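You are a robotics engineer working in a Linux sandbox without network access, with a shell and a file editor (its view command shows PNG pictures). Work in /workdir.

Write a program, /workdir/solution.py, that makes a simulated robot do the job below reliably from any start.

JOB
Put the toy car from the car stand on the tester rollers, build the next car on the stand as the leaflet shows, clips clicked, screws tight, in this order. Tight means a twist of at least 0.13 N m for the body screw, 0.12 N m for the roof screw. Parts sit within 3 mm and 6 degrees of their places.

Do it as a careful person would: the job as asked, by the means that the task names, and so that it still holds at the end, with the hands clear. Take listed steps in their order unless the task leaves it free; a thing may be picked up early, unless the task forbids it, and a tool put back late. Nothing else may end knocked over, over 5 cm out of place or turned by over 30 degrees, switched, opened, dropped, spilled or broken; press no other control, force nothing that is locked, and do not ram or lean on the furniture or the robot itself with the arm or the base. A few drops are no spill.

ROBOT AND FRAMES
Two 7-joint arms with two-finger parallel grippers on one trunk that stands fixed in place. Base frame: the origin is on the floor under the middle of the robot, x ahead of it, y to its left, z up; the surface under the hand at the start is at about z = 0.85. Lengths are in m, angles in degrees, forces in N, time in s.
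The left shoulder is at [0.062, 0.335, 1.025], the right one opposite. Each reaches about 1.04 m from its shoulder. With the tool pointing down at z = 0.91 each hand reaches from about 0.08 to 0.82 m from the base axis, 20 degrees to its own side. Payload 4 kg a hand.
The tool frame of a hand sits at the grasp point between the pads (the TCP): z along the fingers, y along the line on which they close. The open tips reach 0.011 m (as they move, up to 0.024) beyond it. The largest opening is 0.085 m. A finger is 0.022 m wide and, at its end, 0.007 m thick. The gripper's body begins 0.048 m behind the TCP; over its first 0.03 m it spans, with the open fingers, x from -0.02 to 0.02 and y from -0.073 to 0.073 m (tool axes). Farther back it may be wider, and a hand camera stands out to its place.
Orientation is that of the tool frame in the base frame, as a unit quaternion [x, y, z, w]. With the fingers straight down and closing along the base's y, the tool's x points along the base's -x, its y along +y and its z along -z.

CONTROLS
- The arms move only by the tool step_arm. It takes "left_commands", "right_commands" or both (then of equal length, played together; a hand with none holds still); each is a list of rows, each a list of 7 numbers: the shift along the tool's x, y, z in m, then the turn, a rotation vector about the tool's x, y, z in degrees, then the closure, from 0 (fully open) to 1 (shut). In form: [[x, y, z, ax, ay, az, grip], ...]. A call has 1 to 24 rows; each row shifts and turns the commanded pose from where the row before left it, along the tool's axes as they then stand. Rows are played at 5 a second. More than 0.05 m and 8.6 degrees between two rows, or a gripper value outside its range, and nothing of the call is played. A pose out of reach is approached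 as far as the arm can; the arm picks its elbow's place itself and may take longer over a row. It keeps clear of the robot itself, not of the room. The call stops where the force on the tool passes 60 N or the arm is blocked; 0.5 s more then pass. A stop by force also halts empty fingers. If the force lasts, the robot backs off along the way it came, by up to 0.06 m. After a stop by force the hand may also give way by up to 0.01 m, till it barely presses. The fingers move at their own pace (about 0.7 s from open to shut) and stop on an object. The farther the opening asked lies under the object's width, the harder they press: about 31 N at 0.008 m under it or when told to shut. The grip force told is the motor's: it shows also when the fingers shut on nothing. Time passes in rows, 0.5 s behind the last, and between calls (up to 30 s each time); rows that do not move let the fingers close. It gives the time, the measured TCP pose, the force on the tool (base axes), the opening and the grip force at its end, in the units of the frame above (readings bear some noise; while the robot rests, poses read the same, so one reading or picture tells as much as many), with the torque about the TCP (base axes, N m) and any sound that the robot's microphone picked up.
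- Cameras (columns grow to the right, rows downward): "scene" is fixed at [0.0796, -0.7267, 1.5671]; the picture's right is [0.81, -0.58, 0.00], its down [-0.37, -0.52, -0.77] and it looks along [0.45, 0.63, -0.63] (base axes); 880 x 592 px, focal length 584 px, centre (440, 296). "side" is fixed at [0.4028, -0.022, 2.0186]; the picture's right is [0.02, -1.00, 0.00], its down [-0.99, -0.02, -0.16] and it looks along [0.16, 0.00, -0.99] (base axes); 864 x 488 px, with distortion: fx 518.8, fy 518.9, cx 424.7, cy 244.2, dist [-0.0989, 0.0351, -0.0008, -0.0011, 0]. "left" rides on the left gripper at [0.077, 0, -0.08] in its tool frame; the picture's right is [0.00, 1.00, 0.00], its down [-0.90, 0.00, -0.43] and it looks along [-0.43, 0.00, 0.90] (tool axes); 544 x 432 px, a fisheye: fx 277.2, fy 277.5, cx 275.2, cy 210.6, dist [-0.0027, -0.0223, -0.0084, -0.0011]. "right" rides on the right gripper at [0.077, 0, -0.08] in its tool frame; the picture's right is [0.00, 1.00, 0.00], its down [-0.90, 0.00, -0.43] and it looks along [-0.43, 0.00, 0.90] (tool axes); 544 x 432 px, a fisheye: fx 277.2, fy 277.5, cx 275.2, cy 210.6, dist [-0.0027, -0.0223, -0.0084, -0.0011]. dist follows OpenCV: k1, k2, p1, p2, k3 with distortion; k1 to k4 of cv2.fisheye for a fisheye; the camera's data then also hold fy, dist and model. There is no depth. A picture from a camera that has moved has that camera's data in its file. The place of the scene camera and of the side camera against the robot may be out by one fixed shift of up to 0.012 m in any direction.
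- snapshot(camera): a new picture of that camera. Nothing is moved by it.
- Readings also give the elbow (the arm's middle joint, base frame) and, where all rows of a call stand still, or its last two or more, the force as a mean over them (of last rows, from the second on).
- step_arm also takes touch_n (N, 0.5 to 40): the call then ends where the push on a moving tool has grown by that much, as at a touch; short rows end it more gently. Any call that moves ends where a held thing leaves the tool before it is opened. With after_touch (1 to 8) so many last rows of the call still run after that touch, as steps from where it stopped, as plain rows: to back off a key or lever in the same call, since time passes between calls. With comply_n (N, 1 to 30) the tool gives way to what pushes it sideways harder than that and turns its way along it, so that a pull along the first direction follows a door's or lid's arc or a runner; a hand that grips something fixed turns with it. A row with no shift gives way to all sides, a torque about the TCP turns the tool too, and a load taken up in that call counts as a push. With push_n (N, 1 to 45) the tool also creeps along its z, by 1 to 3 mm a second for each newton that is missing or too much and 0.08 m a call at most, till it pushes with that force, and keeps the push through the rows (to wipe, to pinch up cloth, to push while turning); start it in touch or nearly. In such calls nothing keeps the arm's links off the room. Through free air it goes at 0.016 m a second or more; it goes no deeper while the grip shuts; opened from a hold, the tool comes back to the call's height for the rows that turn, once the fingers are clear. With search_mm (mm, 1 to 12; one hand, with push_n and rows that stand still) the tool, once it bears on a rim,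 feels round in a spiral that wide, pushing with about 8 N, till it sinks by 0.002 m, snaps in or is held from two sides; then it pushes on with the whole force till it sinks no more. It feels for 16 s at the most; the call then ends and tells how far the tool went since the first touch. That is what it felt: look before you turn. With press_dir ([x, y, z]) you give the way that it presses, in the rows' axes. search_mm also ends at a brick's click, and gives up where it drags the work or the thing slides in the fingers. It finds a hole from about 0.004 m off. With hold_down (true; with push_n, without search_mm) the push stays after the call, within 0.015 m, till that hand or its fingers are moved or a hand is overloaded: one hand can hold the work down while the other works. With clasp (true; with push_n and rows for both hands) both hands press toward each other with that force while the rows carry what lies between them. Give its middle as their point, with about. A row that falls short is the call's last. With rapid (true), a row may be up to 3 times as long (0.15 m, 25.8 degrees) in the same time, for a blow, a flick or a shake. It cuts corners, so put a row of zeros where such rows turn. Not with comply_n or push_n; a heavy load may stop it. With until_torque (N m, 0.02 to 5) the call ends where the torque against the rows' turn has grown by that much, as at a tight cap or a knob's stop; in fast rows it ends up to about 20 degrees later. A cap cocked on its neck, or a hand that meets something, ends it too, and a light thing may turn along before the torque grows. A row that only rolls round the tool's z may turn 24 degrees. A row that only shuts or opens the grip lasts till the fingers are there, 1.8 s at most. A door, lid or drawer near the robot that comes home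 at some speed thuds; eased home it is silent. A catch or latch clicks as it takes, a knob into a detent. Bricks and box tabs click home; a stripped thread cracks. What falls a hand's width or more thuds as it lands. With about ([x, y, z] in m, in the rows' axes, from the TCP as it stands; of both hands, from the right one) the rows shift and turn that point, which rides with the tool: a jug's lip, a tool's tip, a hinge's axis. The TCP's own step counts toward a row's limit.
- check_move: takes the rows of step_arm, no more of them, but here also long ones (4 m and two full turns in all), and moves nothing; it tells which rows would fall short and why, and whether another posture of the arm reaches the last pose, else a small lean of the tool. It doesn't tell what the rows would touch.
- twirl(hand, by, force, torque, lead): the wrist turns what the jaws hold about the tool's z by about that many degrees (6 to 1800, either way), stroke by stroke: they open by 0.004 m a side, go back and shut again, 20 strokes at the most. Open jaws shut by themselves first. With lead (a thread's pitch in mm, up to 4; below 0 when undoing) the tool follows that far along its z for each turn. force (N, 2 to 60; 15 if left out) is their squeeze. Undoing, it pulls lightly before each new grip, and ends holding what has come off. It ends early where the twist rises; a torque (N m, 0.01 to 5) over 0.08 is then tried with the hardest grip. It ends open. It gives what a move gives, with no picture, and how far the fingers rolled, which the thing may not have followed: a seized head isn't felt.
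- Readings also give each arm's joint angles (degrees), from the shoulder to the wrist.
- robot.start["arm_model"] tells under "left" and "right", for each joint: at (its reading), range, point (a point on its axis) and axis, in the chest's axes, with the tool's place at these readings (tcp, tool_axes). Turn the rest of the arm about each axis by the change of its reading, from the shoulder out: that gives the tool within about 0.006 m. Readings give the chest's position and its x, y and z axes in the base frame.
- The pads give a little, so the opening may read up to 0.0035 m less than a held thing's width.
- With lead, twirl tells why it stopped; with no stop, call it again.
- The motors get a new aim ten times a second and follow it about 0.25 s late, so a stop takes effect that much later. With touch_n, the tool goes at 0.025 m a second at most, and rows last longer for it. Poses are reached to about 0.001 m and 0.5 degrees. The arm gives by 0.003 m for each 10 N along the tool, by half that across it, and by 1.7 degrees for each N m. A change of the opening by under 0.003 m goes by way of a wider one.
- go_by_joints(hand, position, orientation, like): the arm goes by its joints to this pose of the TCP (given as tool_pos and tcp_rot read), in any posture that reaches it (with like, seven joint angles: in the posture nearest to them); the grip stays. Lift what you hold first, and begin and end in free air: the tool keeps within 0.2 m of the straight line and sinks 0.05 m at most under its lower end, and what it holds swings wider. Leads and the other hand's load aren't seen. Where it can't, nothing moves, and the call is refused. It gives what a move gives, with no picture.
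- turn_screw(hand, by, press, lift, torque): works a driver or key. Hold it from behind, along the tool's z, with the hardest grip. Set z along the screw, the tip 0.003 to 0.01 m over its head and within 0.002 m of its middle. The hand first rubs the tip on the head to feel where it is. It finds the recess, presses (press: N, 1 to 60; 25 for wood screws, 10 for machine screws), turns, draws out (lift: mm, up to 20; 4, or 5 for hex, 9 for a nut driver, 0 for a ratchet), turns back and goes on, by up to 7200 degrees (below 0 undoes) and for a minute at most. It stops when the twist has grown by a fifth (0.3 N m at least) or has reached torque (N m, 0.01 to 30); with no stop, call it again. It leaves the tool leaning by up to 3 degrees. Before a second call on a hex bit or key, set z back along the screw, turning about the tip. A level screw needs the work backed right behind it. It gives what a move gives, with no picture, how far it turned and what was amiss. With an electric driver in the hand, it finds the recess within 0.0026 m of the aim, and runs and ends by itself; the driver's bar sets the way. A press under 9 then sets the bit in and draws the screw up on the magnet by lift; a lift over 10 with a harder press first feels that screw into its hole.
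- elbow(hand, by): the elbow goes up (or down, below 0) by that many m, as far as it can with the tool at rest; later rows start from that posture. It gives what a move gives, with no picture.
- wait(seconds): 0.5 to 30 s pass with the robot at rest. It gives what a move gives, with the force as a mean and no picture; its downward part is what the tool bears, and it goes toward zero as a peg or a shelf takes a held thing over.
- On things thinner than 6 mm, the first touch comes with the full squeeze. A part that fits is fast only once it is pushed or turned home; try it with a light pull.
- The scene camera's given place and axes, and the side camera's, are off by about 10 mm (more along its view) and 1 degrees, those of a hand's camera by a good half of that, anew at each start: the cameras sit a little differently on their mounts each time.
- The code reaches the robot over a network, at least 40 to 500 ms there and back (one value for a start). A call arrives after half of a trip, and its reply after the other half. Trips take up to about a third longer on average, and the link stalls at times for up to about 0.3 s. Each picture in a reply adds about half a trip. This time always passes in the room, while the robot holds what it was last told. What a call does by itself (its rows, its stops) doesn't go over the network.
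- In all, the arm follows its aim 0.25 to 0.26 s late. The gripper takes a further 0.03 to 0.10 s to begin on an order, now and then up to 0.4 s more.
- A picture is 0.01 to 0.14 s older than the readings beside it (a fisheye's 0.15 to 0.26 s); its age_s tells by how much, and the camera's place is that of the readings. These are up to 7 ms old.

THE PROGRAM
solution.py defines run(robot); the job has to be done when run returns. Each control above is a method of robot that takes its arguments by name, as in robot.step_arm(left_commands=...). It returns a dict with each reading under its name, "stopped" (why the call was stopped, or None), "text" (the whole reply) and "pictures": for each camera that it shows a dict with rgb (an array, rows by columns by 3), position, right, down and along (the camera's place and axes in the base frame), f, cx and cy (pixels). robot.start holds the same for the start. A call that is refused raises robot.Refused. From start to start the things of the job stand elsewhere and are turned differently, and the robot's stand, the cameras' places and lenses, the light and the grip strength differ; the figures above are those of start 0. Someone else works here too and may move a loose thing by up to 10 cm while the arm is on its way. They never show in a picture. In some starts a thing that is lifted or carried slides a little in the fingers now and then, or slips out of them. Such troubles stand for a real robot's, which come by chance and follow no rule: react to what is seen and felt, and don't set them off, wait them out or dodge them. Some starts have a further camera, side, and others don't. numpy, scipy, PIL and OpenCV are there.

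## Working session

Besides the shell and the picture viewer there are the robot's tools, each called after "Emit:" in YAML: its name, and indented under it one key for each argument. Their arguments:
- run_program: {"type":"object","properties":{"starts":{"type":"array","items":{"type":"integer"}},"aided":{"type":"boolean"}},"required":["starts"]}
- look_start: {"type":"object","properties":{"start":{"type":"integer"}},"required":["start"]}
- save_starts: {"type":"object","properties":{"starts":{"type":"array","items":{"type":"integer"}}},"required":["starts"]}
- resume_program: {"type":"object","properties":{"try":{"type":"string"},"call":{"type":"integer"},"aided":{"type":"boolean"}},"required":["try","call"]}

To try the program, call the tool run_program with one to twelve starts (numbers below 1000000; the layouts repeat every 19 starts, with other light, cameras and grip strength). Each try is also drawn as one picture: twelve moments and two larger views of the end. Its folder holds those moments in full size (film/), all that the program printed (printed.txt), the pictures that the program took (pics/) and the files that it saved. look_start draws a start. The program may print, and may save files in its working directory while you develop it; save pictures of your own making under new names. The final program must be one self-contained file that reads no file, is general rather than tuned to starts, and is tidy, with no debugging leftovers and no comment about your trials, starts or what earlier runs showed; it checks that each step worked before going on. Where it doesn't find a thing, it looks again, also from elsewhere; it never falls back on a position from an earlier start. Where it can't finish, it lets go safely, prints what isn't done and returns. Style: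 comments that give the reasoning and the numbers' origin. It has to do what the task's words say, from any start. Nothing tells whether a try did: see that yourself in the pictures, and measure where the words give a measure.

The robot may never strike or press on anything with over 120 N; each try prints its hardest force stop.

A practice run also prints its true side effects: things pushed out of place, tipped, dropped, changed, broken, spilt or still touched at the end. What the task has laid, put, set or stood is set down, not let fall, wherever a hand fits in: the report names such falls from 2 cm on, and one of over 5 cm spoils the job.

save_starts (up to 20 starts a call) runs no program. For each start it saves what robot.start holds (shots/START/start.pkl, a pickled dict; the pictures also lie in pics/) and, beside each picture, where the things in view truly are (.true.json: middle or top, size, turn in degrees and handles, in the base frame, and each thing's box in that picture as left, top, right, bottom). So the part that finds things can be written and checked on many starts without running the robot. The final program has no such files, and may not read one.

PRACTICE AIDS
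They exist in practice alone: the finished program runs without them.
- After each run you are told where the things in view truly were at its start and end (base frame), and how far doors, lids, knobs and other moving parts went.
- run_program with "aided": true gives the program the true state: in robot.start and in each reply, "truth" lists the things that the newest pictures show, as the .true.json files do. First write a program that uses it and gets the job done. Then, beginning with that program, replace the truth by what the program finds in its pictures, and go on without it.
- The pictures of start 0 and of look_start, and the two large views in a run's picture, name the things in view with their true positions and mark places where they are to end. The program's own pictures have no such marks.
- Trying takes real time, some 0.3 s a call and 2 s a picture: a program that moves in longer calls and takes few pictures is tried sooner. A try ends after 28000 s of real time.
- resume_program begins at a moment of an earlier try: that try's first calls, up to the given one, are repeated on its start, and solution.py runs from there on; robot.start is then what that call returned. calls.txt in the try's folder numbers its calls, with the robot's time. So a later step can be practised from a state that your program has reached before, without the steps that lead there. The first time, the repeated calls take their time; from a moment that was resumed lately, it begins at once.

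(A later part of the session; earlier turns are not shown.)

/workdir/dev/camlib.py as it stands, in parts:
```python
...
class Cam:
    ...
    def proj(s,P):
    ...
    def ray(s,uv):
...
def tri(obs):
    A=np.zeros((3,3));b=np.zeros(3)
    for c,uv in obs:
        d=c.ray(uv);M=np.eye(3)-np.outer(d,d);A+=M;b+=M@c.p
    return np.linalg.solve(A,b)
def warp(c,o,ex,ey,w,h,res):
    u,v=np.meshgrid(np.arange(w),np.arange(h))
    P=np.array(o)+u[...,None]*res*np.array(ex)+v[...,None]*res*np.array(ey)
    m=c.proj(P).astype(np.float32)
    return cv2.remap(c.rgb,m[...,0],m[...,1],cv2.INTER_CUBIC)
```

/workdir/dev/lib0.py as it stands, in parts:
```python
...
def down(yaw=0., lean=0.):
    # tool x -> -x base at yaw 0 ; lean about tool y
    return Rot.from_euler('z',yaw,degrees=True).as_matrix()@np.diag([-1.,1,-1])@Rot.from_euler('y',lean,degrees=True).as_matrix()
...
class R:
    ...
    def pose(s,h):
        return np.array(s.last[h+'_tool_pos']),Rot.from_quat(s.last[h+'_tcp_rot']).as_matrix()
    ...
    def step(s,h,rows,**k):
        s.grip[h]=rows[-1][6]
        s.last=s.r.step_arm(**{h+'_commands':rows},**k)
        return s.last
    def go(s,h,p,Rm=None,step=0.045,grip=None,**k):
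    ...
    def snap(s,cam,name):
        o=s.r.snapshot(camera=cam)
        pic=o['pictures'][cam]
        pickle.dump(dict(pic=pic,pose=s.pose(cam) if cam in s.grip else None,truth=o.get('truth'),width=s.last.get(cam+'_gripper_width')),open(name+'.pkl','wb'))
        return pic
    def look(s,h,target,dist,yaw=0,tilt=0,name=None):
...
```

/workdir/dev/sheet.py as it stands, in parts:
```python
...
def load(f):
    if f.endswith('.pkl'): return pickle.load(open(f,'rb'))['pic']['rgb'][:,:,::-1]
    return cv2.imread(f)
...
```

View /workdir/dev/a.png

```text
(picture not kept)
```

```bash
cd /workdir; cat > dev/e1.py <<'E'
def run(robot):
    r=R(robot)
    np.set_printoptions(suppress=True,precision=2)
    r.go('right',[0.35,-0.5,1.2],down(-30))
    for h,sg,T in [('left',1,[0.5,0.0,0.86]),('right',-1,[0.5,-0.15,0.86])]:
        k=0
        for yaw,tilt,d,off in [(10,0,0.3,(0,0)),(10,35,0.25,(0.05,0)),(60,20,0.2,(0,0.08)),(100,0,0.22,(0,0)),(100,40,0.3,(0,0)),(150,25,0.25,(-0.05,0.05)),(190,0,0.32,(0,0)),(190,25,0.2,(0,0)),(240,20,0.25,(0,0)),(280,10,0.2,(0,0.05))]:
            r.look(h,np.array(T)+[off[0],sg*off[1],0],d,sg*yaw,tilt,f'{h}{k}');k+=1
            if 'reach' in r.last['text']: print(h,k,'reach')
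        r.go(h,[0.5,sg*0.2,1.1],down(sg*180))
        r.go(h,[0.5,sg*0.2,1.1],down(sg*90))
        if h=='left':
            for i in range(3):
                r.go(h,[0.5,sg*0.2,1.1],down(sg*90)); print('again',1000*r.pose(h)[0],r.last[h+'_tcp_rot'])
            for i in range(3):
                r.step(h,[[0,0,0,0,0,0,0]]); print('zero',1000*r.pose(h)[0])
            for i in range(5):
                r.step(h,[[0.0003,0,0,0,0,0,0]]); print('x',1000*r.pose(h)[0])
            for i in range(5):
                r.step(h,[[-0.0003,0,0,0,0,0,0]]); print('-x',1000*r.pose(h)[0])
        for g in [0.3,0.6,0.8,1,0]:
            r.step(h,[[0,0,0,0,0,0,g]]); print(g,r.last[h+'_gripper_width'],r.last[h+'_grip_force']); r.snap(h,f'g{h}{int(g*10)}')
        r.go(h,[0.35,sg*0.5,1.2],down(sg*30))
E
cat dev/lib0.py dev/e1.py > solution.py
```

```text
(no output)
```

Emit:
run_program:
  starts: [0,4]
  aided: true

```text
start 0: the program ran to its end; ended at 110 s after 103 calls; force stops 0; side effects: none; picture: runs/005_start0/film.png
truly, at the start (base frame, m): toy car middle [0.637, 0.192, 0.915], turned -35.0 degrees; tester rollers top [0.835, -0.115, 0.899], turned -90.0 degrees; chassis middle [0.399, -0.015, 0.878], turned 0.0 degrees; ballast weight middle [0.45, -0.439, 0.858], turned -114.0 degrees; body shell middle [0.491, -0.315, 0.88], turned 0.0 degrees; front axle middle [0.489, -0.11, 0.878], turned 0.0 degrees; motor axle middle [0.489, -0.175, 0.879], turned 0.0 degrees; dashboard middle [0.399, -0.311, 0.871], turned 0.0 degrees; horn unit middle [0.384, -0.129, 0.862], turned 122.0 degrees; bucket seat middle [0.333, -0.438, 0.867], turned 118.0 degrees; bucket seat middle [0.33, -0.224, 0.867], turned -88.0 degrees; roof panel middle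 [0.399, -0.373, 0.869], turned 0.0 degrees; body screw middle [0.522, 0.258, 0.864], turned -124.0 degrees; body screw middle [0.311, -0.084, 0.864], turned 29.0 degrees; roof screw middle [0.532, -0.011, 0.868], turned 21.0 degrees; motor axle right wheel middle [0.452, -0.171, 0.873], turned to 0.0 degrees (shut 0.0, open 360.0)
truly, at the end (base frame, m): toy car middle [0.637, 0.192, 0.915], turned -35.0 degrees; tester rollers top [0.835, -0.115, 0.899], turned -90.0 degrees; chassis middle [0.399, -0.015, 0.878], turned 0.0 degrees; ballast weight middle [0.45, -0.439, 0.858], turned -114.0 degrees; body shell middle [0.491, -0.315, 0.88], turned 0.0 degrees; front axle middle [0.489, -0.11, 0.878], turned 0.0 degrees; motor axle middle [0.489, -0.175, 0.879], turned 0.0 degrees; dashboard middle [0.399, -0.311, 0.871], turned 0.0 degrees; horn unit middle [0.384, -0.129, 0.862], turned 122.0 degrees; bucket seat middle [0.333, -0.438, 0.867], turned 118.0 degrees; bucket seat middle [0.33, -0.224, 0.867], turned -88.0 degrees; roof panel middle [0.399, -0.373, 0.869], turned 0.0 degrees; body screw middle [0.522, 0.258, 0.864], turned -124.0 degrees; body screw middle [0.311, -0.084, 0.864], turned 29.0 degrees; roof screw middle [0.532, -0.011, 0.868], turned 21.0 degrees; lot card middle [0.445, -0.605, 0.85], turned -86.0 degrees
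truly, parts that move: motor axle right wheel turns from 0 (shut) to 360 (open) degrees: 0 at the start, 0 to 0 on the way, 0 at the end; front right wheel turns from 0 (shut) to 360 (open) degrees: -0 at the start, -0 to -0 on the way, -0 at the end; front axle left wheel turns from 0 (shut) to 360 (open) degrees: 0 at the start, 0 to 0 on the way, 0 at the end; front axle right wheel turns from 0 (shut) to 360 (open) degrees: 0 at the start, 0 to 0 on the way, 0 at the end; direction switch slides from -5 (shut) to 5 (open) mm: -5 at the start, -5 to -5 on the way, -5 at the end; motor axle left wheel turns from 0 (shut) to 360 (open) degrees: 0 at the start, 0 to 0 on the way, 0 at the end
again [ 500.4  200.3 1100.4] [0.709, -0.705, -0.003, 0.002]
again [ 500.5  200.3 1100.4] [-0.706, 0.708, -0.001, -0.001]
again [ 499.5  199.2 1099.9] [-0.706, 0.708, -0.001, -0.001]
zero [ 499.5  199.2 1100. ]
zero [ 499.5  199.2 1099.9]
zero [ 499.5  199.2 1100. ]
x [ 499.5  199.2 1100. ]
x [ 499.7  197.8 1098.9]
x [ 499.7  198.  1099. ]
x [ 499.7  198.  1099. ]
x [ 499.   197.2 1098.8]
-x [ 499.   197.3 1098.9]
-x [ 499.   197.3 1098.9]
-x [ 498.8  198.7 1098.7]
-x [ 499.1  198.5 1100. ]
-x [ 499.1  198.5 1099.9]
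0.3 0.0593 0.0
0.6 0.0346 0.0
0.8 0.0171 0.0
1 0.0 21.8
0 0.0854 0.1
0.3 0.0592 0.0
0.6 0.0346 0.1
0.8 0.0173 0.1
1 0.0004 23.2
0 0.0852 0.0

start 4: the program ran to its end; ended at 109 s after 103 calls; force stops 0; side effects: none; picture: runs/005_start4/film.png
truly, at the start (base frame, m): toy car middle [0.587, 0.242, 0.915], turned -35.0 degrees; tester rollers top [0.785, -0.065, 0.899], turned -90.0 degrees; chassis middle [0.349, 0.035, 0.878], turned 0.0 degrees; ballast weight middle [0.333, -0.243, 0.862], turned -2.0 degrees; body shell middle [0.441, -0.265, 0.88], turned 0.0 degrees; front axle middle [0.439, -0.06, 0.878], turned 0.0 degrees; motor axle middle [0.439, -0.125, 0.879], turned 0.0 degrees; dashboard middle [0.268, -0.214, 0.867], turned 122.0 degrees; horn unit middle [0.473, -0.012, 0.862], turned 172.0 degrees; bucket seat middle [0.347, -0.39, 0.867], turned -67.0 degrees; bucket seat middle [0.266, -0.28, 0.867], turned -87.0 degrees; roof panel middle [0.349, -0.323, 0.869], turned 0.0 degrees; body screw middle [0.496, -0.058, 0.864], turned 170.0 degrees; body screw middle [0.45, 0.188, 0.864], turned -62.0 degrees; roof screw middle [0.435, -0.091, 0.868], turned 8.0 degrees; motor axle right wheel middle [0.402, -0.121, 0.873], turned to 0.0 degrees (shut 0.0, open 360.0)
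truly, at the end (base frame, m): toy car middle [0.587, 0.242, 0.915], turned -35.0 degrees; tester rollers top [0.785, -0.065, 0.899], turned -90.0 degrees; chassis middle [0.349, 0.035, 0.878], turned 0.0 degrees; ballast weight middle [0.333, -0.243, 0.862], turned -2.0 degrees; body shell middle [0.441, -0.265, 0.88], turned 0.0 degrees; front axle middle [0.439, -0.06, 0.878], turned 0.0 degrees; motor axle middle [0.439, -0.125, 0.879], turned 0.0 degrees; dashboard middle [0.268, -0.214, 0.867], turned 122.0 degrees; horn unit middle [0.473, -0.012, 0.862], turned 172.0 degrees; bucket seat middle [0.347, -0.39, 0.867], turned -67.0 degrees; bucket seat middle [0.266, -0.28, 0.867], turned -87.0 degrees; roof panel middle [0.349, -0.323, 0.869], turned 0.0 degrees; body screw middle [0.496, -0.058, 0.864], turned 170.0 degrees; body screw middle [0.45, 0.188, 0.864], turned -62.0 degrees; roof screw middle [0.435, -0.091, 0.868], turned 8.0 degrees; lot card middle [0.395, -0.555, 0.85], turned -86.0 degrees
truly, parts that move: motor axle right wheel turns from 0 (shut) to 360 (open) degrees: 0 at the start, 0 to 0 on the way, 0 at the end; front right wheel turns from 0 (shut) to 360 (open) degrees: -0 at the start, -0 to -0 on the way, -0 at the end; front axle left wheel turns from 0 (shut) to 360 (open) degrees: 0 at the start, 0 to 0 on the way, 0 at the end; direction switch slides from -5 (shut) to 5 (open) mm: -5 at the start, -5 to -5 on the way, -5 at the end; motor axle left wheel turns from 0 (shut) to 360 (open) degrees: 0 at the start, 0 to 0 on the way, 0 at the end
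again [ 499.8  200.  1100. ] [0.707, -0.707, -0.002, -0.002]
again [ 499.9  200.1 1100.1] [0.707, -0.707, 0.002, 0.003]
again [ 499.8  200.  1100.3] [-0.707, 0.707, 0.002, 0.002]
zero [ 499.9  200.  1100.1]
zero [ 499.9  200.1 1100.2]
zero [ 499.9  200.  1100.2]
x [ 499.9  200.  1100.2]
x [ 500.4  198.9 1100. ]
x [ 500.4  199.  1100. ]
x [ 500.4  199.  1100.1]
x [ 500.4  199.  1100.1]
-x [ 500.4  199.  1100.1]
-x [ 499.7  198.3 1100. ]
-x [ 499.8  198.5 1100.1]
-x [ 499.2  199.3 1100.1]
-x [ 499.9  200.  1100.2]
0.3 0.059 0.0
0.6 0.0343 0.0
0.8 0.0173 0.0
1 0.0001 26.6
0 0.0846 0.1
0.3 0.0594 0.1
0.6 0.0343 0.0
0.8 0.0172 0.0
1 0.0 27.4
0 0.085 0.1
```

```bash
cd /workdir/dev; cat > ba.py <<'E'
from camlib import *
from scipy.spatial.transform import Rotation as Rot
from scipy.optimize import least_squares
import sys,itertools
np.set_printoptions(suppress=True,precision=2,linewidth=150)
def feats(c):
    g=cv2.cvtColor(c.rgb,cv2.COLOR_RGB2GRAY)
    res=0.0008;o=np.array([0.2,-0.5,0.865]);W,H=900,1200
    u,v=np.meshgrid(np.arange(W),np.arange(H))
    P=o+np.stack([u*res,(H-v)*res,0*u],-1)
    m=c.proj(P).astype(np.float32)
    ok=(np.hypot(m[...,0]-275,m[...,1]-211)<270)&(m[...,1]>5)&(m[...,1]<425)&(m[...,0]>5)&(m[...,0]<539)&~((m[...,1]>235)&(np.abs(m[...,0]-275)>85))&(m[...,1]<370)
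    im=cv2.remap(g,m[...,0],m[...,1],cv2.INTER_CUBIC)
    k,d=cv2.SIFT_create(contrastThreshold=0.02,enable_precise_upscale=True).detectAndCompute(im,ok.astype(np.uint8))
    xy=np.array([q.pt for q in k]);P=o+np.stack([xy[:,0]*res,(H-xy[:,1])*res,0*xy[:,0]],-1)
    return P,c.proj(P),d,np.array([q.size for q in k])
RC=Rot.from_euler('xyz',[-25.5,0,90],degrees=True).as_matrix()
def run(D,h):
    ds=[pickle.load(open(f'{D}/{h}{k}.pkl','rb')) for k in range(10)]
    cs=[Cam(d['pic']) for d in ds];F=[feats(c) for c in cs]
    I=[];J=[];A=[];B=[]
    for i,j in itertools.combinations(range(10),2):
        for m,n in cv2.BFMatcher().knnMatch(F[i][2],F[j][2],k=2):
            if m.distance<0.7*n.distance and np.linalg.norm(F[i][0][m.queryIdx]-F[j][0][m.trainIdx])<0.04 and F[i][3][m.queryIdx]<12:
                I.append(i);J.append(j);A.append(cs[i].ray(F[i][1][m.queryIdx])@cs[i].R);B.append(cs[j].ray(F[j][1][m.trainIdx])@cs[j].R)
    I,J,A,B=map(np.array,(I,J,A,B))
    Rs=np.array([c.R for c in cs]); 
    for mode in ['cam','tool','free']:
        Ps=np.array([c.p for c in cs]) if mode!='tool' else np.array([d['pose'][0]+c.R@RC.T@[0.077,0,-0.08] for d,c in zip(ds,cs)])
        def f(x):
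            R=Rs@Rot.from_rotvec(x[3:6]).as_matrix();P=Ps+Rs@x[:3]
            if mode=='free':
                e=x[6:].reshape(10,6);P=P+e[:,:3];R=Rot.from_rotvec(e[:,3:]).as_matrix()@R
            a=np.einsum('nij,nj->ni',R[I],A);b=np.einsum('nij,nj->ni',R[J],B);t=P[J]-P[I];t/=np.linalg.norm(t,axis=1,keepdims=True)
            e=np.einsum('ni,ni->n',np.cross(a,b),t)/np.sqrt((np.cross(t,a)**2).sum(1)+(np.cross(t,b)**2).sum(1))*277
            if mode=='free': e=np.r_[e,(x[6:].reshape(10,6)/[0.002,0.002,0.002,0.005,0.005,0.005]).ravel()*0.3]
            return e
        x=np.zeros(66 if mode=='free' else 6)
        for s in [3,0.4]: x=least_squares(f,x,loss='cauchy',f_scale=s,x_scale=0.001).x
        print(D[-6:],h,mode,len(I),'med',np.median(abs(f(x))).round(3),'dt(tool axes)',RC@x[:3]*1000,'dr',np.degrees(x[3:6]))
        if mode=='free': e=x[6:].reshape(10,6);print('  std',(e[:,:3]*1000).std(0),np.degrees(e[:,3:]).std(0))
    print('  cam-tool',np.array([1000*(RC@c.R.T@(c.p-d['pose'][0])) for d,c in zip(ds,cs)]).T)
if __name__=='__main__':
  for D in sys.argv[1:]:
    for h in ['left','right']: run(D,h)
E
python3 ba.py ../runs/005_start0 ../runs/005_start4
```

```text
start0 left cam 1007 med 0.245 dt(tool axes) [-9.48  0.07  4.45] dr [-0.41 -0.29 -0.66]
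start0 left tool 1007 med 0.252 dt(tool axes) [-9.5   0.02  4.03] dr [-0.41 -0.28 -0.63]
start0 left free 1007 med 0.173 dt(tool axes) [-9.34  0.19  4.43] dr [-0.4  -0.32 -0.5 ]
  std [0.5  0.61 0.15] [0.15 0.1  0.04]
  cam-tool [[ 76.61  76.45  76.92  77.04  76.84  77.25  77.42  77.52  77.13  77.18]
 [ -0.39   0.05  -0.4   -0.52  -0.36  -0.19   0.28   0.27   0.27   0.54]
 [-80.47 -80.38 -80.53 -80.09 -80.4  -80.41 -80.37 -80.4  -80.44 -80.72]]
start0 right cam 1266 med 0.243 dt(tool axes) [-0.45  0.67 11.9 ] dr [-0.33 -0.37  0.34]
start0 right tool 1266 med 0.247 dt(tool axes) [-0.15  0.71 12.19] dr [-0.39 -0.35  0.4 ]
start0 right free 1266 med 0.145 dt(tool axes) [-0.7   0.43 12.41] dr [-0.28 -0.3   0.21]
  std [0.26 0.33 0.35] [0.09 0.09 0.07]
  cam-tool [[ 76.79  77.12  77.46  77.33  77.59  77.33  76.56  76.8   76.34  76.55]
 [  0.43   0.75   0.33  -0.13  -0.14  -0.48  -0.52  -0.54   0.04   0.3 ]
 [-79.41 -79.45 -79.37 -79.07 -79.34 -79.48 -79.45 -79.18 -78.98 -79.54]]
start4 left cam 1471 med 0.226 dt(tool axes) [-5.02  0.59 11.67] dr [-0.04 -0.68  0.15]
start4 left tool 1471 med 0.209 dt(tool axes) [-5.04  0.55 12.01] dr [-0.08 -0.66  0.12]
start4 left free 1471 med 0.148 dt(tool axes) [-5.47  0.76 12.56] dr [-0.02 -0.72  0.31]
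  std [0.45 0.27 0.18] [0.07 0.1  0.04]
  cam-tool [[ 76.51  76.42  77.1   77.87  77.03  77.74  77.39  77.05  77.09  76.72]
 [ -0.64  -0.32  -0.41  -0.13  -0.39   0.04   0.61   0.4    0.46   0.19]
 [-80.72 -80.57 -80.77 -80.49 -80.68 -80.83 -80.4  -80.86 -80.83 -81.02]]
start4 right cam 2030 med 0.214 dt(tool axes) [-4.56 -1.93 -1.03] dr [ 0.2   0.18 -0.13]
start4 right tool 2030 med 0.204 dt(tool axes) [-4.47 -2.06 -0.61] dr [ 0.15  0.19 -0.12]
start4 right free 2030 med 0.144 dt(tool axes) [-4.53 -1.9  -1.22] dr [ 0.19  0.19 -0.25]
  std [0.18 0.09 0.31] [0.03 0.04 0.05]
  cam-tool [[ 76.09  76.97  77.36  77.31  77.59  77.8   76.98  77.47  76.15  76.06]
 [  0.57   0.71   0.75   0.27   0.38  -0.45  -0.82  -1.04  -1.07  -0.35]
 [-79.1  -78.99 -79.08 -78.72 -79.32 -79.11 -79.2  -78.3  -78.98 -79.05]]
```

```bash
cd /workdir/dev
cat >> camlib.py <<'E'
from scipy.spatial.transform import Rotation as Rot
RC=Rot.from_euler('xyz',[-25.5,0,90],degrees=True).as_matrix()
CAL0={'left':([-9.48,.07,4.45],[-.41,-.29,-.66]),'right':([-.45,.67,11.9],[-.33,-.37,.34])}
def cam0(f,h,cal=CAL0):
    c=Cam(pickle.load(open(f,'rb'))['pic']);t,r=cal[h]
    c.p=c.p+c.R@RC.T@np.array(t)/1000;c.R=c.R@Rot.from_rotvec(np.radians(r)).as_matrix();return c
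def ortho(c,ctr,z,yaw,w,h,res=0.0002,gam=1.):
    # picture right = part's +y (rear), picture down = part's +x ; grid every 10 mm
    a=np.radians(yaw);ex=np.array([-np.sin(a),np.cos(a),0]);ey=np.array([np.cos(a),np.sin(a),0])
    W,H=int(w/res),int(h/res)
    im=warp(c,np.array([ctr[0],ctr[1],z])-ex*W/2*res-ey*H/2*res,ex,ey,W,H,res)[:,:,::-1].copy()
    im=(255*(im/255.)**gam).astype(np.uint8)
    for i in range(-20,21):
        for j in range(-20,21):
            cv2.circle(im,(int(W/2+i*.01/res),int(H/2+j*.01/res)),1 if i and j else 2,(0,0,255),-1)
    cv2.putText(im,f'z={z}',(4,14),0,0.5,(0,255,0),1)
    return im
E
python3 -c "
from camlib import *
D='../runs/002_start0/'
a=cam0(D+'chassis_top.pkl','right');b=cam0(D+'chassis_a.pkl','right')
print(a.p,b.p)
f=lambda u,v,k:(130+((u-580*k)+.5)/2-.5,90+(v+.5)/2-.5)
for n,u,v in [('frontpeg',(112,258),(734,247)),('post1',(165,260),(787,282)),('dash',(239,258),(844,248)),('horn',(286,258),(884,251)),('seatA',(353,208),(945,216)),('seatB',(353,305),(938,273)),('motor',(451,256),(1026,247)),('post2',(534,258),(1087,279)),('sillA1',(193,120),(792,123)),('sillA2',(381,120),(981,123)),('sillB2',(381,391),(956,300)),('tabA1',(217,157),(818,175)),('tabA2',(359,157),(953,175)),('tabB1',(217,358),(830,302)),('tabB2',(359,358),(939,302))]:
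    print(n,((tri([(a,f(*u,0)),(b,f(*v,1))])-[0.399,-0.015,0.864])*1000).round(1))
cv2.imwrite('a.png',np.vstack([ortho(a,(0.399,-0.015),0.867,0,0.19,0.1,0.00015,0.6),ortho(b,(0.399,-0.015),0.867,0,0.19,0.1,0.00015,0.6)]))
"
```

```text
[ 0.39387762 -0.01191459  1.02636882] [ 0.27109498 -0.01647114  1.00002976]
frontpeg [  0.1 -48.3  11.5]
post1 [  0.  -28.9  26.6]
dash [  0.  -11.8  12.2]
horn [ 0.   1.  13.7]
seatA [-13.4  19.5  11.9]
seatB [13.1 19.4 11.7]
motor [-0.2 47.3 12.5]
post2 [ 0.2 65.9 26.7]
sillA1 [-40.7 -26.2   1.3]
sillA2 [-40.3  29.3   1.1]
sillB2 [40.7 29.4  1.6]
tabA1 [-28.  -18.2   9.8]
tabA2 [-27.8  21.2   9.8]
tabB1 [ 27.8 -18.2  12.3]
tabB2 [27.8 21.  12.6]
```

View /workdir/dev/a.png

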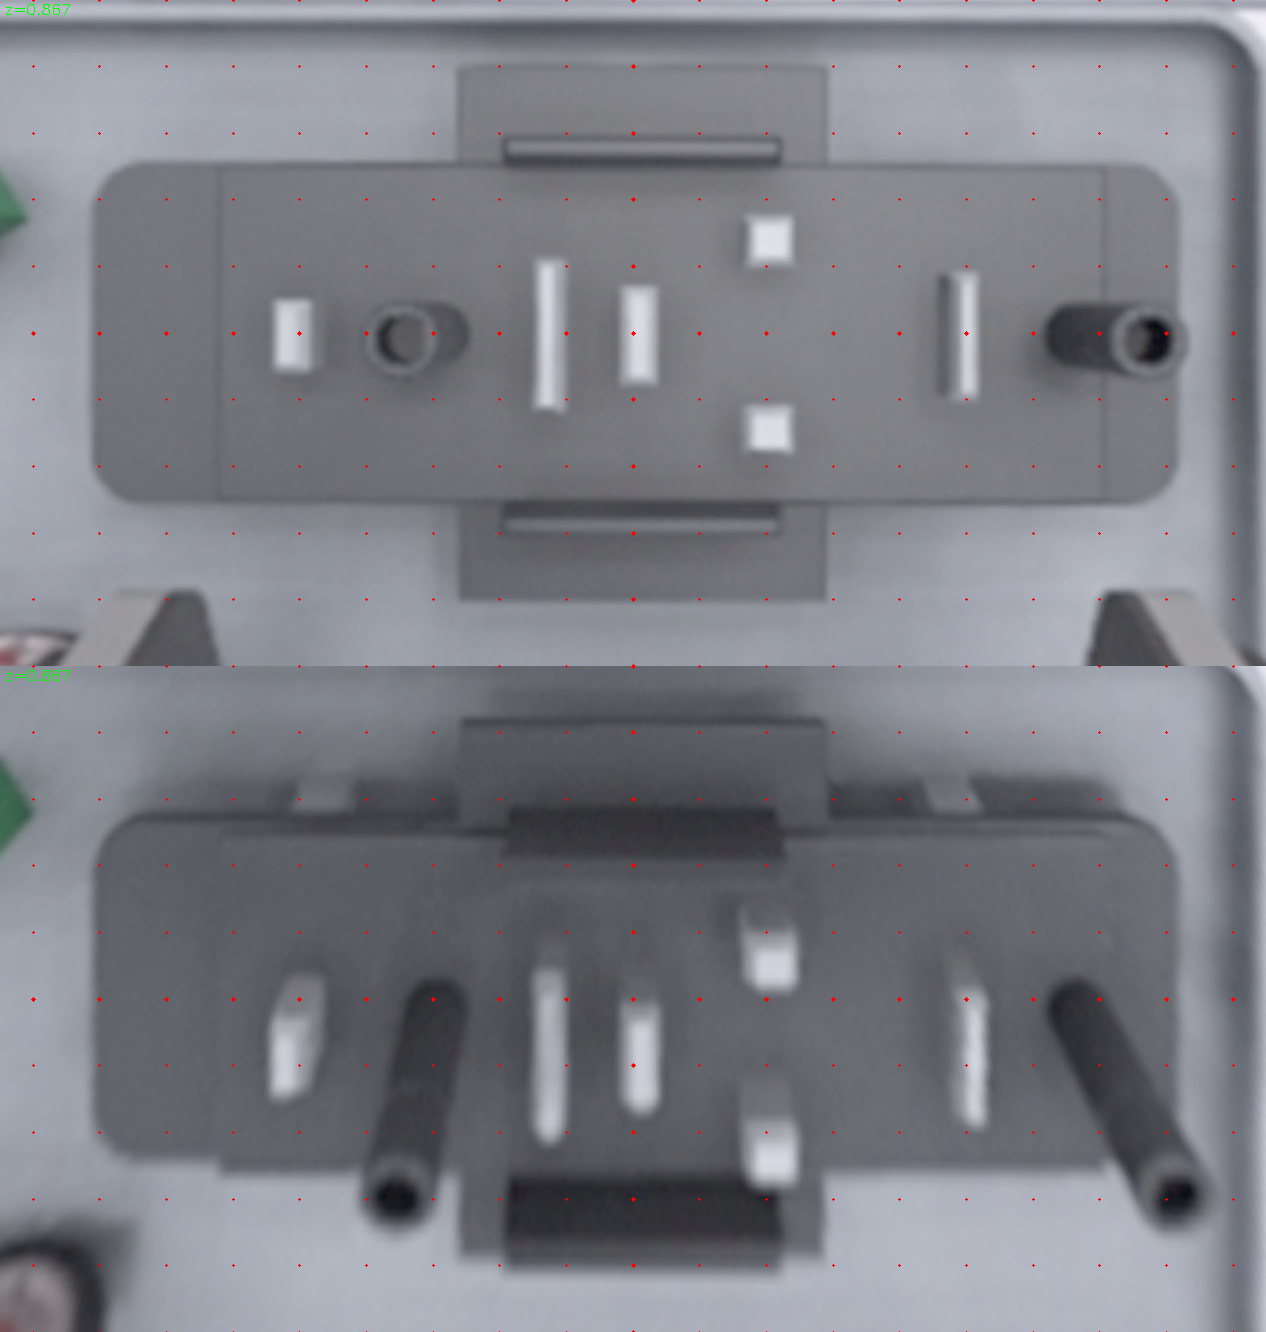

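```bash
cd /workdir/dev
python3 -c "
from camlib import *
D='../runs/002_start0/'
a=cam0(D+'axles_top.pkl','right');b=cam0(D+'body_top.pkl','right');c=cam0(D+'roof_top.pkl','right');d=cam0(D+'roof_a.pkl','right')
r=0.0002
A=np.hstack([ortho(a,(0.489,-0.175),0.889,0,0.06,0.1,r),ortho(a,(0.489,-0.11),0.887,0,0.06,0.1,r),ortho(b,(0.491,-0.315),0.905,0,0.18,0.1,r)])
B=np.hstack([ortho(c,(0.399,-0.373),0.873,0,0.06,0.1,r),ortho(c,(0.399,-0.311),0.889,0,0.06,0.1,r),ortho(b,(0.491,-0.315),0.885,0,0.18,0.1,r)])
cv2.imwrite('a.png',np.vstack([A,B]))
"
```

```text
(no output)
```

View /workdir/dev/a.png

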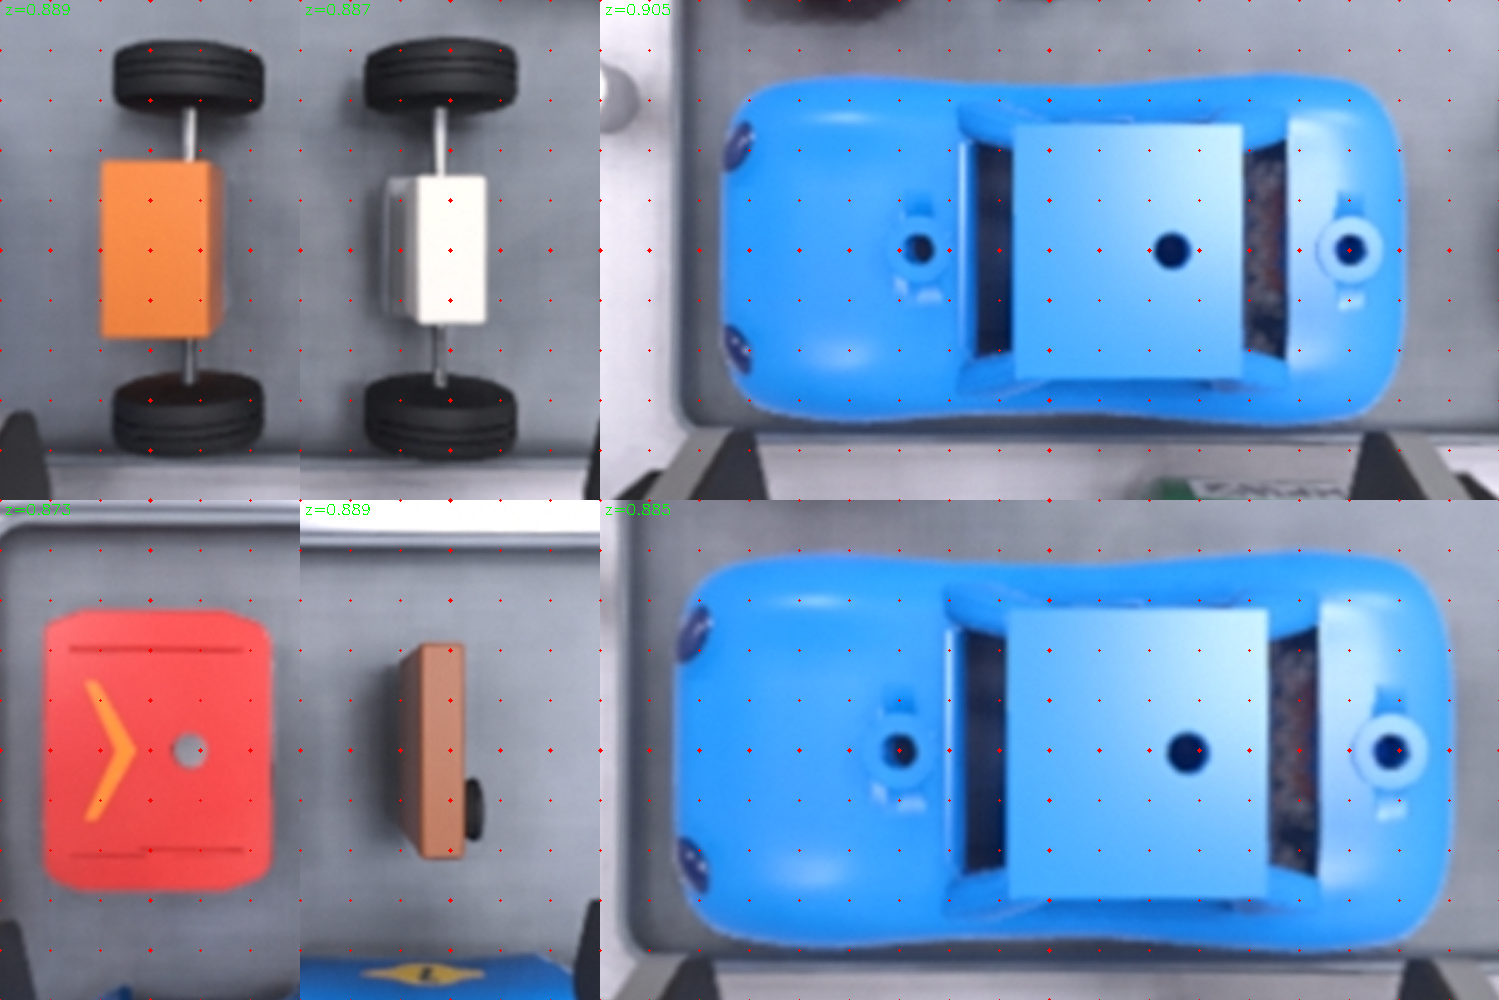

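```bash
cd /workdir
cat > dev/lib1.py <<'E'
import numpy as np, pickle, time, os
from scipy.spatial.transform import Rotation as Rot
np.set_printoptions(suppress=True,precision=1,linewidth=170)
LOG=open('log.txt','w')
def log(*a): print(*a,file=LOG,flush=True)
def Rz(a): return Rot.from_euler('z',a,degrees=True).as_matrix()
DOWN=np.diag([-1.,1,-1])
def down(yaw=0., lean=0.):
    return Rz(yaw)@DOWN@Rot.from_euler('y',lean,degrees=True).as_matrix()
CAM=np.array([0.077,0,-0.08])
def split(R):
    z=R[:,2];ax=np.cross([0,0,-1],z);s=np.linalg.norm(ax)
    sw=ax/s*np.arctan2(s,-z[2]) if s>1e-9 else np.zeros(3)
    T=Rot.from_rotvec(-sw).as_matrix()@R@DOWN
    return sw,np.degrees(np.arctan2(T[1,0],T[0,0]))
def tip(w): return 0.024-(0.057-np.sqrt(0.057**2-((w-0.012)/2)**2))
class Arm:
    def __init__(s,w,h):
        s.w=w;s.h=h;s.sg=1 if h=='left' else -1;s.sh=np.array([0.062,0.335*s.sg,1.025])
        s.g=0. if s.get('grip_force')<3 and s.get('gripper_width')>0.08 else (1. if s.get('grip_force')>3 else 1-s.get('gripper_width')/0.085)
        s.aim=s.pose()
    def get(s,k): return s.w.last[s.h+'_'+k]
    def pose(s): return np.array(s.get('tool_pos')),Rot.from_quat(s.get('tcp_rot')).as_matrix()
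    def unwrap(s,p,R):
        sw,yaw=split(R);d=p-0.31*R[:,2]-s.sh;hd=np.degrees(np.arctan2(d[1],d[0]))
        return sw,hd+(yaw-hd)%360
    def rel(s,p,R):
        d=p-0.31*R[:,2]-s.sh;return (split(R)[1]-np.degrees(np.arctan2(d[1],d[0])))%360
    def path(s,p,R,step=0.045,frm=None):
        p0,R0=frm or s.aim
        s0,y0=s.unwrap(p0,R0);s1,y1=s.unwrap(p,R)
        n=int(max(1,np.ceil(max(np.linalg.norm(p-p0)/step,np.hypot(np.degrees(np.linalg.norm(s1-s0)),y1-y0)/8))))
        return [(p0+(p-p0)*t,Rot.from_rotvec(s0+(s1-s0)*t).as_matrix()@down(y0+(y1-y0)*t)) for t in np.arange(1,n+1)/n]
    def play(s,poses,grip=None,**k):
        if grip is not None: s.g=float(grip)
        for i in range(0,len(poses),24):
            rows=[]
            for p,R in poses[i:i+24]:
                p0,R0=s.aim
                rows.append([float(x) for x in [*(R0.T@(p-p0)),*np.degrees(Rot.from_matrix(R0.T@R).as_rotvec()),s.g]]);s.aim=(p,R)
            s.call('step_arm',**{s.h+'_commands':rows},**k)
            if s.w.last['stopped'] or 'out of reach' in s.w.last['text'] or any(q in k for q in('push_n','comply_n')): 
                s.aim=s.pose();break
        return s.w.last
    def call(s,name,**k):
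        s.w.last=o=getattr(s.w.r,name)(**k);s.w.n+=1
        extra=[l for l in o['text'].split('\n') if not l.startswith(('left_','right_','chest','clock','left joints','right joints'))]
        p,R=s.pose();sw,yaw=split(R)
        log(f"#{s.w.n} {s.h[0]} {name[:4]}",{a:b for a,b in k.items() if 'commands' not in a} or '',p*1000,f'yaw{yaw:.1f}',np.degrees(sw[:2]),'F',s.get('force'),'T',s.get('ft_torque'),'w',round(s.get('gripper_width')*1000,1),s.get('grip_force'),*extra)
        return o
    def go(s,p,R=None,step=0.045,**k):
        return s.play(s.path(np.array(p,float),s.aim[1] if R is None else R,step),**k)
    def by(s,d,step=0.045,**k): return s.go(s.aim[0]+d,None,step,**k)
    def width(s,w): return s.play([s.aim],grip=np.clip(1-w/0.085,0,1))
    def over(s,p,R,z=1.0,**k):
        a=np.array([*s.aim[0][:2],max(z,s.aim[0][2])]);b=np.array([p[0],p[1],max(z,p[2])])
        P=s.path(a,s.aim[1],0.03)+s.path(b,R,frm=(a,s.aim[1]))+s.path(np.array(p,float),R,0.03,frm=(b,R))
        return s.play(P,**k)
    def snap(s,name):
        o=s.w.r.snapshot(camera=s.h);s.w.n+=1
        pickle.dump(dict(pic=o['pictures'][s.h],pose=s.pose(),truth=o.get('truth'),width=s.get('gripper_width')),open(name+'.pkl','wb'))
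        s.w.note(o)
    def look(s,target,dist,yaw=0,tilt=0,name=None):
        Rm=down(yaw,25.5-tilt)
        c=np.array(target)-dist*(Rm@np.array([-0.4305,0,0.9026]))
        s.go(c-Rm@CAM,Rm)
        if name: s.snap(name)
    def park(s): s.over([0.3,0.55*s.sg,1.15],down(120*s.sg),1.1)
    def calib(s,T):
        for k,(yaw,tilt,d,off) in enumerate([(10,0,0.3,(0,0)),(10,35,0.25,(0.05,0)),(60,20,0.2,(0,0.08)),(100,0,0.22,(0,0)),(100,40,0.3,(0,0)),(150,25,0.25,(-0.05,0.05)),(190,0,0.32,(0,0)),(190,25,0.2,(0,0)),(240,20,0.25,(0,0)),(280,10,0.2,(0,0.05))]):
            s.look(np.array(T)+[off[0],s.sg*off[1],0],d,s.sg*yaw,tilt,f'{s.h}{k}')
class World:
    def __init__(s,robot,n=0):
        s.r=robot;s.last=robot.start;s.n=n;s.T={}
        s.L=Arm(s,'left');s.R=Arm(s,'right');s.note(robot.start)
    def note(s,o):
        t=o.get('truth')
        if t:
            t=t['things'] if isinstance(t,dict) else t
            s.T={}
            for x in t: s.T.setdefault(x['name'],[]).append(x)
    def show(s,*names,frame=None):
        for n in names:
            for x in s.T.get(n,[]): log('  TRUE',n,x.get('centre'),x.get('yaw'),x.get('tilt'),x.get('foot_top_z'))
    def scene(s,name,cam='side'):
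        o=s.r.snapshot(camera=cam);s.n+=1;s.note(o)
        pickle.dump(dict(pic=o['pictures'][cam],truth=o.get('truth')),open(name+'.pkl','wb'))
E
cat > dev/e1.py <<'E'
CAR=np.array([0.637,0.292,0.887])
def C(x,y,z): return CAR+Rz(-35)@np.array([x,y,z])/1000
def run(robot):
    w=World(robot);L,R=w.L,w.R
    R.park()
    L.calib([0.5,0.05,0.86])
    # finger reach by touching the bench
    L.over([0.42,0.42,0.89],down(180))
    for wd in [0.085,0.06,0.04,0.02,0.0]:
        L.go([0.42,0.42,0.882]);L.width(wd)
        L.go([0.42,0.42,0.855],step=0.002,touch_n=3)
    L.go([0.42,0.42,0.95],grip=0)
    L.over([0.5,0.3,1.1],down(145),1.1)
    L.look(C(0,0,30),0.17,145,0,'old_top')
    L.go([0.5,0.3,1.1],down(55))
    L.look(C(0,0,30),0.19,55,55,'old_front')
    L.go([0.5,0.3,1.1],down(55))
    L.park()
    R.go([0.45,-0.1,1.15],down(-180))
    Rg=down(235,45)
    R.go([0.6,-0.015,1.1],down(180,45));R.go([0.8,-0.015,1.03]);R.snap('tester_a')
    R.go([0.85,-0.015,1.0]);R.snap('tester_b')
    R.go([0.72,-0.015,1.05]);R.snap('tester_c')
    R.go(C(0,18,110),Rg);R.snap('pre')
    R.go(C(0,18,58),Rg,0.02,touch_n=5);R.snap('at')
    R.width(0);R.snap('shut')
    R.by([0,0,0.06],0.01);R.snap('lift');w.show('toy car')
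    R.call('wait',seconds=1)
    R.go([0.835+0.018,-0.015,1.03],down(180,45),0.03);R.snap('over');w.show('toy car')
    R.by([0,0,-0.09],0.003,touch_n=3);R.snap('down');w.show('toy car')
    R.width(0.075);R.by([0,0,0.06],0.01);R.snap('rel');w.show('toy car')
    R.go([0.45,-0.1,1.15],down(-180));R.park()
    L.go([0.5,0.3,1.1],down(145))
    L.look(C(0,0,0),0.16,145,0,'stand_top')
    L.look(C(0,0,0),0.16,235,25,'stand_b')
    L.go([0.5,0.3,1.1],down(55))
    L.look(C(0,0,0),0.17,55,50,'stand_a')
    L.look(C(0,0,0),0.17,55,25,'stand_c')
    L.go([0.5,0.3,1.1],down(145));L.width(0.085)
E
cat dev/lib1.py dev/e1.py > solution.py
```

```text
(no output)
```

Emit:
run_program:
  starts: [10]
  aided: true

```text
start 10: the program ran to its end; ended at 143 s after 84 calls; force stops 0; side effects: none; picture: runs/006_start10/film.png
truly, at the start (base frame, m): toy car middle [0.637, 0.292, 0.915], turned -35.0 degrees; tester rollers top [0.835, -0.015, 0.899], turned -90.0 degrees; chassis middle [0.399, 0.085, 0.878], turned 0.0 degrees; ballast weight middle [0.41, -0.119, 0.862], turned 65.0 degrees; body shell middle [0.491, -0.215, 0.88], turned 0.0 degrees; front axle middle [0.489, -0.01, 0.878], turned 0.0 degrees; motor axle middle [0.489, -0.075, 0.879], turned 0.0 degrees; dashboard middle [0.332, -0.286, 0.867], turned 73.0 degrees; horn unit middle [0.394, -0.043, 0.862], turned -51.0 degrees; bucket seat middle [0.319, -0.087, 0.867], turned -62.0 degrees; bucket seat middle [0.324, -0.18, 0.867], turned -28.0 degrees; roof panel middle [0.399, -0.273, 0.869], turned 0.0 degrees; body screw middle [0.493, 0.278, 0.864], turned -23.0 degrees; body screw middle [0.523, 0.054, 0.868], turned 85.0 degrees; roof screw middle [0.328, 0.119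, 0.864], turned 10.0 degrees; direction switch middle [0.665, -0.165, 1.039], slid to -0.005 (shut -0.005, open 0.005)
truly, at the end (base frame, m): toy car middle [0.834, -0.013, 0.934], turned -89.0 degrees; tester rollers top [0.835, -0.015, 0.899], turned -90.0 degrees; chassis middle [0.399, 0.085, 0.878], turned 0.0 degrees; ballast weight middle [0.41, -0.119, 0.862], turned 65.0 degrees; body shell middle [0.491, -0.215, 0.88], turned 0.0 degrees; front axle middle [0.489, -0.01, 0.878], turned 0.0 degrees; motor axle middle [0.489, -0.075, 0.879], turned 0.0 degrees; dashboard middle [0.332, -0.286, 0.867], turned 73.0 degrees; horn unit middle [0.394, -0.043, 0.862], turned -51.0 degrees; bucket seat middle [0.319, -0.087, 0.867], turned -62.0 degrees; bucket seat middle [0.324, -0.18, 0.867], turned -28.0 degrees; roof panel middle [0.399, -0.273, 0.869], turned 0.0 degrees; body screw middle [0.493, 0.278, 0.864], turned -23.0 degrees; body screw middle [0.523, 0.054, 0.868], turned 85.0 degrees; roof screw middle [0.328, 0.119, 0.864], turned 10.0 degrees; car roof middle [0.61, 0.114, 0.853], turned -80.0 degrees
truly, parts that move: direction switch slides from -5 (shut) to 5 (open) mm: -5 at the start, -5 to -5 on the way, -5 at the end; front axle left wheel turns from 0 (shut) to 360 (open) degrees: 0 at the start, 0 to 0 on the way, 0 at the end; motor axle left wheel turns from 0 (shut) to 360 (open) degrees: 0 at the start, 0 to 0 on the way, 0 at the end; front axle right wheel turns from 0 (shut) to 360 (open) degrees: 0 at the start, 0 to 0 on the way, 0 at the end; front right wheel turns from 0 (shut) to 360 (open) degrees: -0 at the start, -0 to -0 on the way, -0 at the end; second test roller turns from 0 (shut) to 360 (open) degrees: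 0 at the start, 0 to 0 on the way, 0 at the end; third test roller turns from 0 (shut) to 360 (open) degrees: 0 at the start, 0 to 0 on the way, 0 at the end
```

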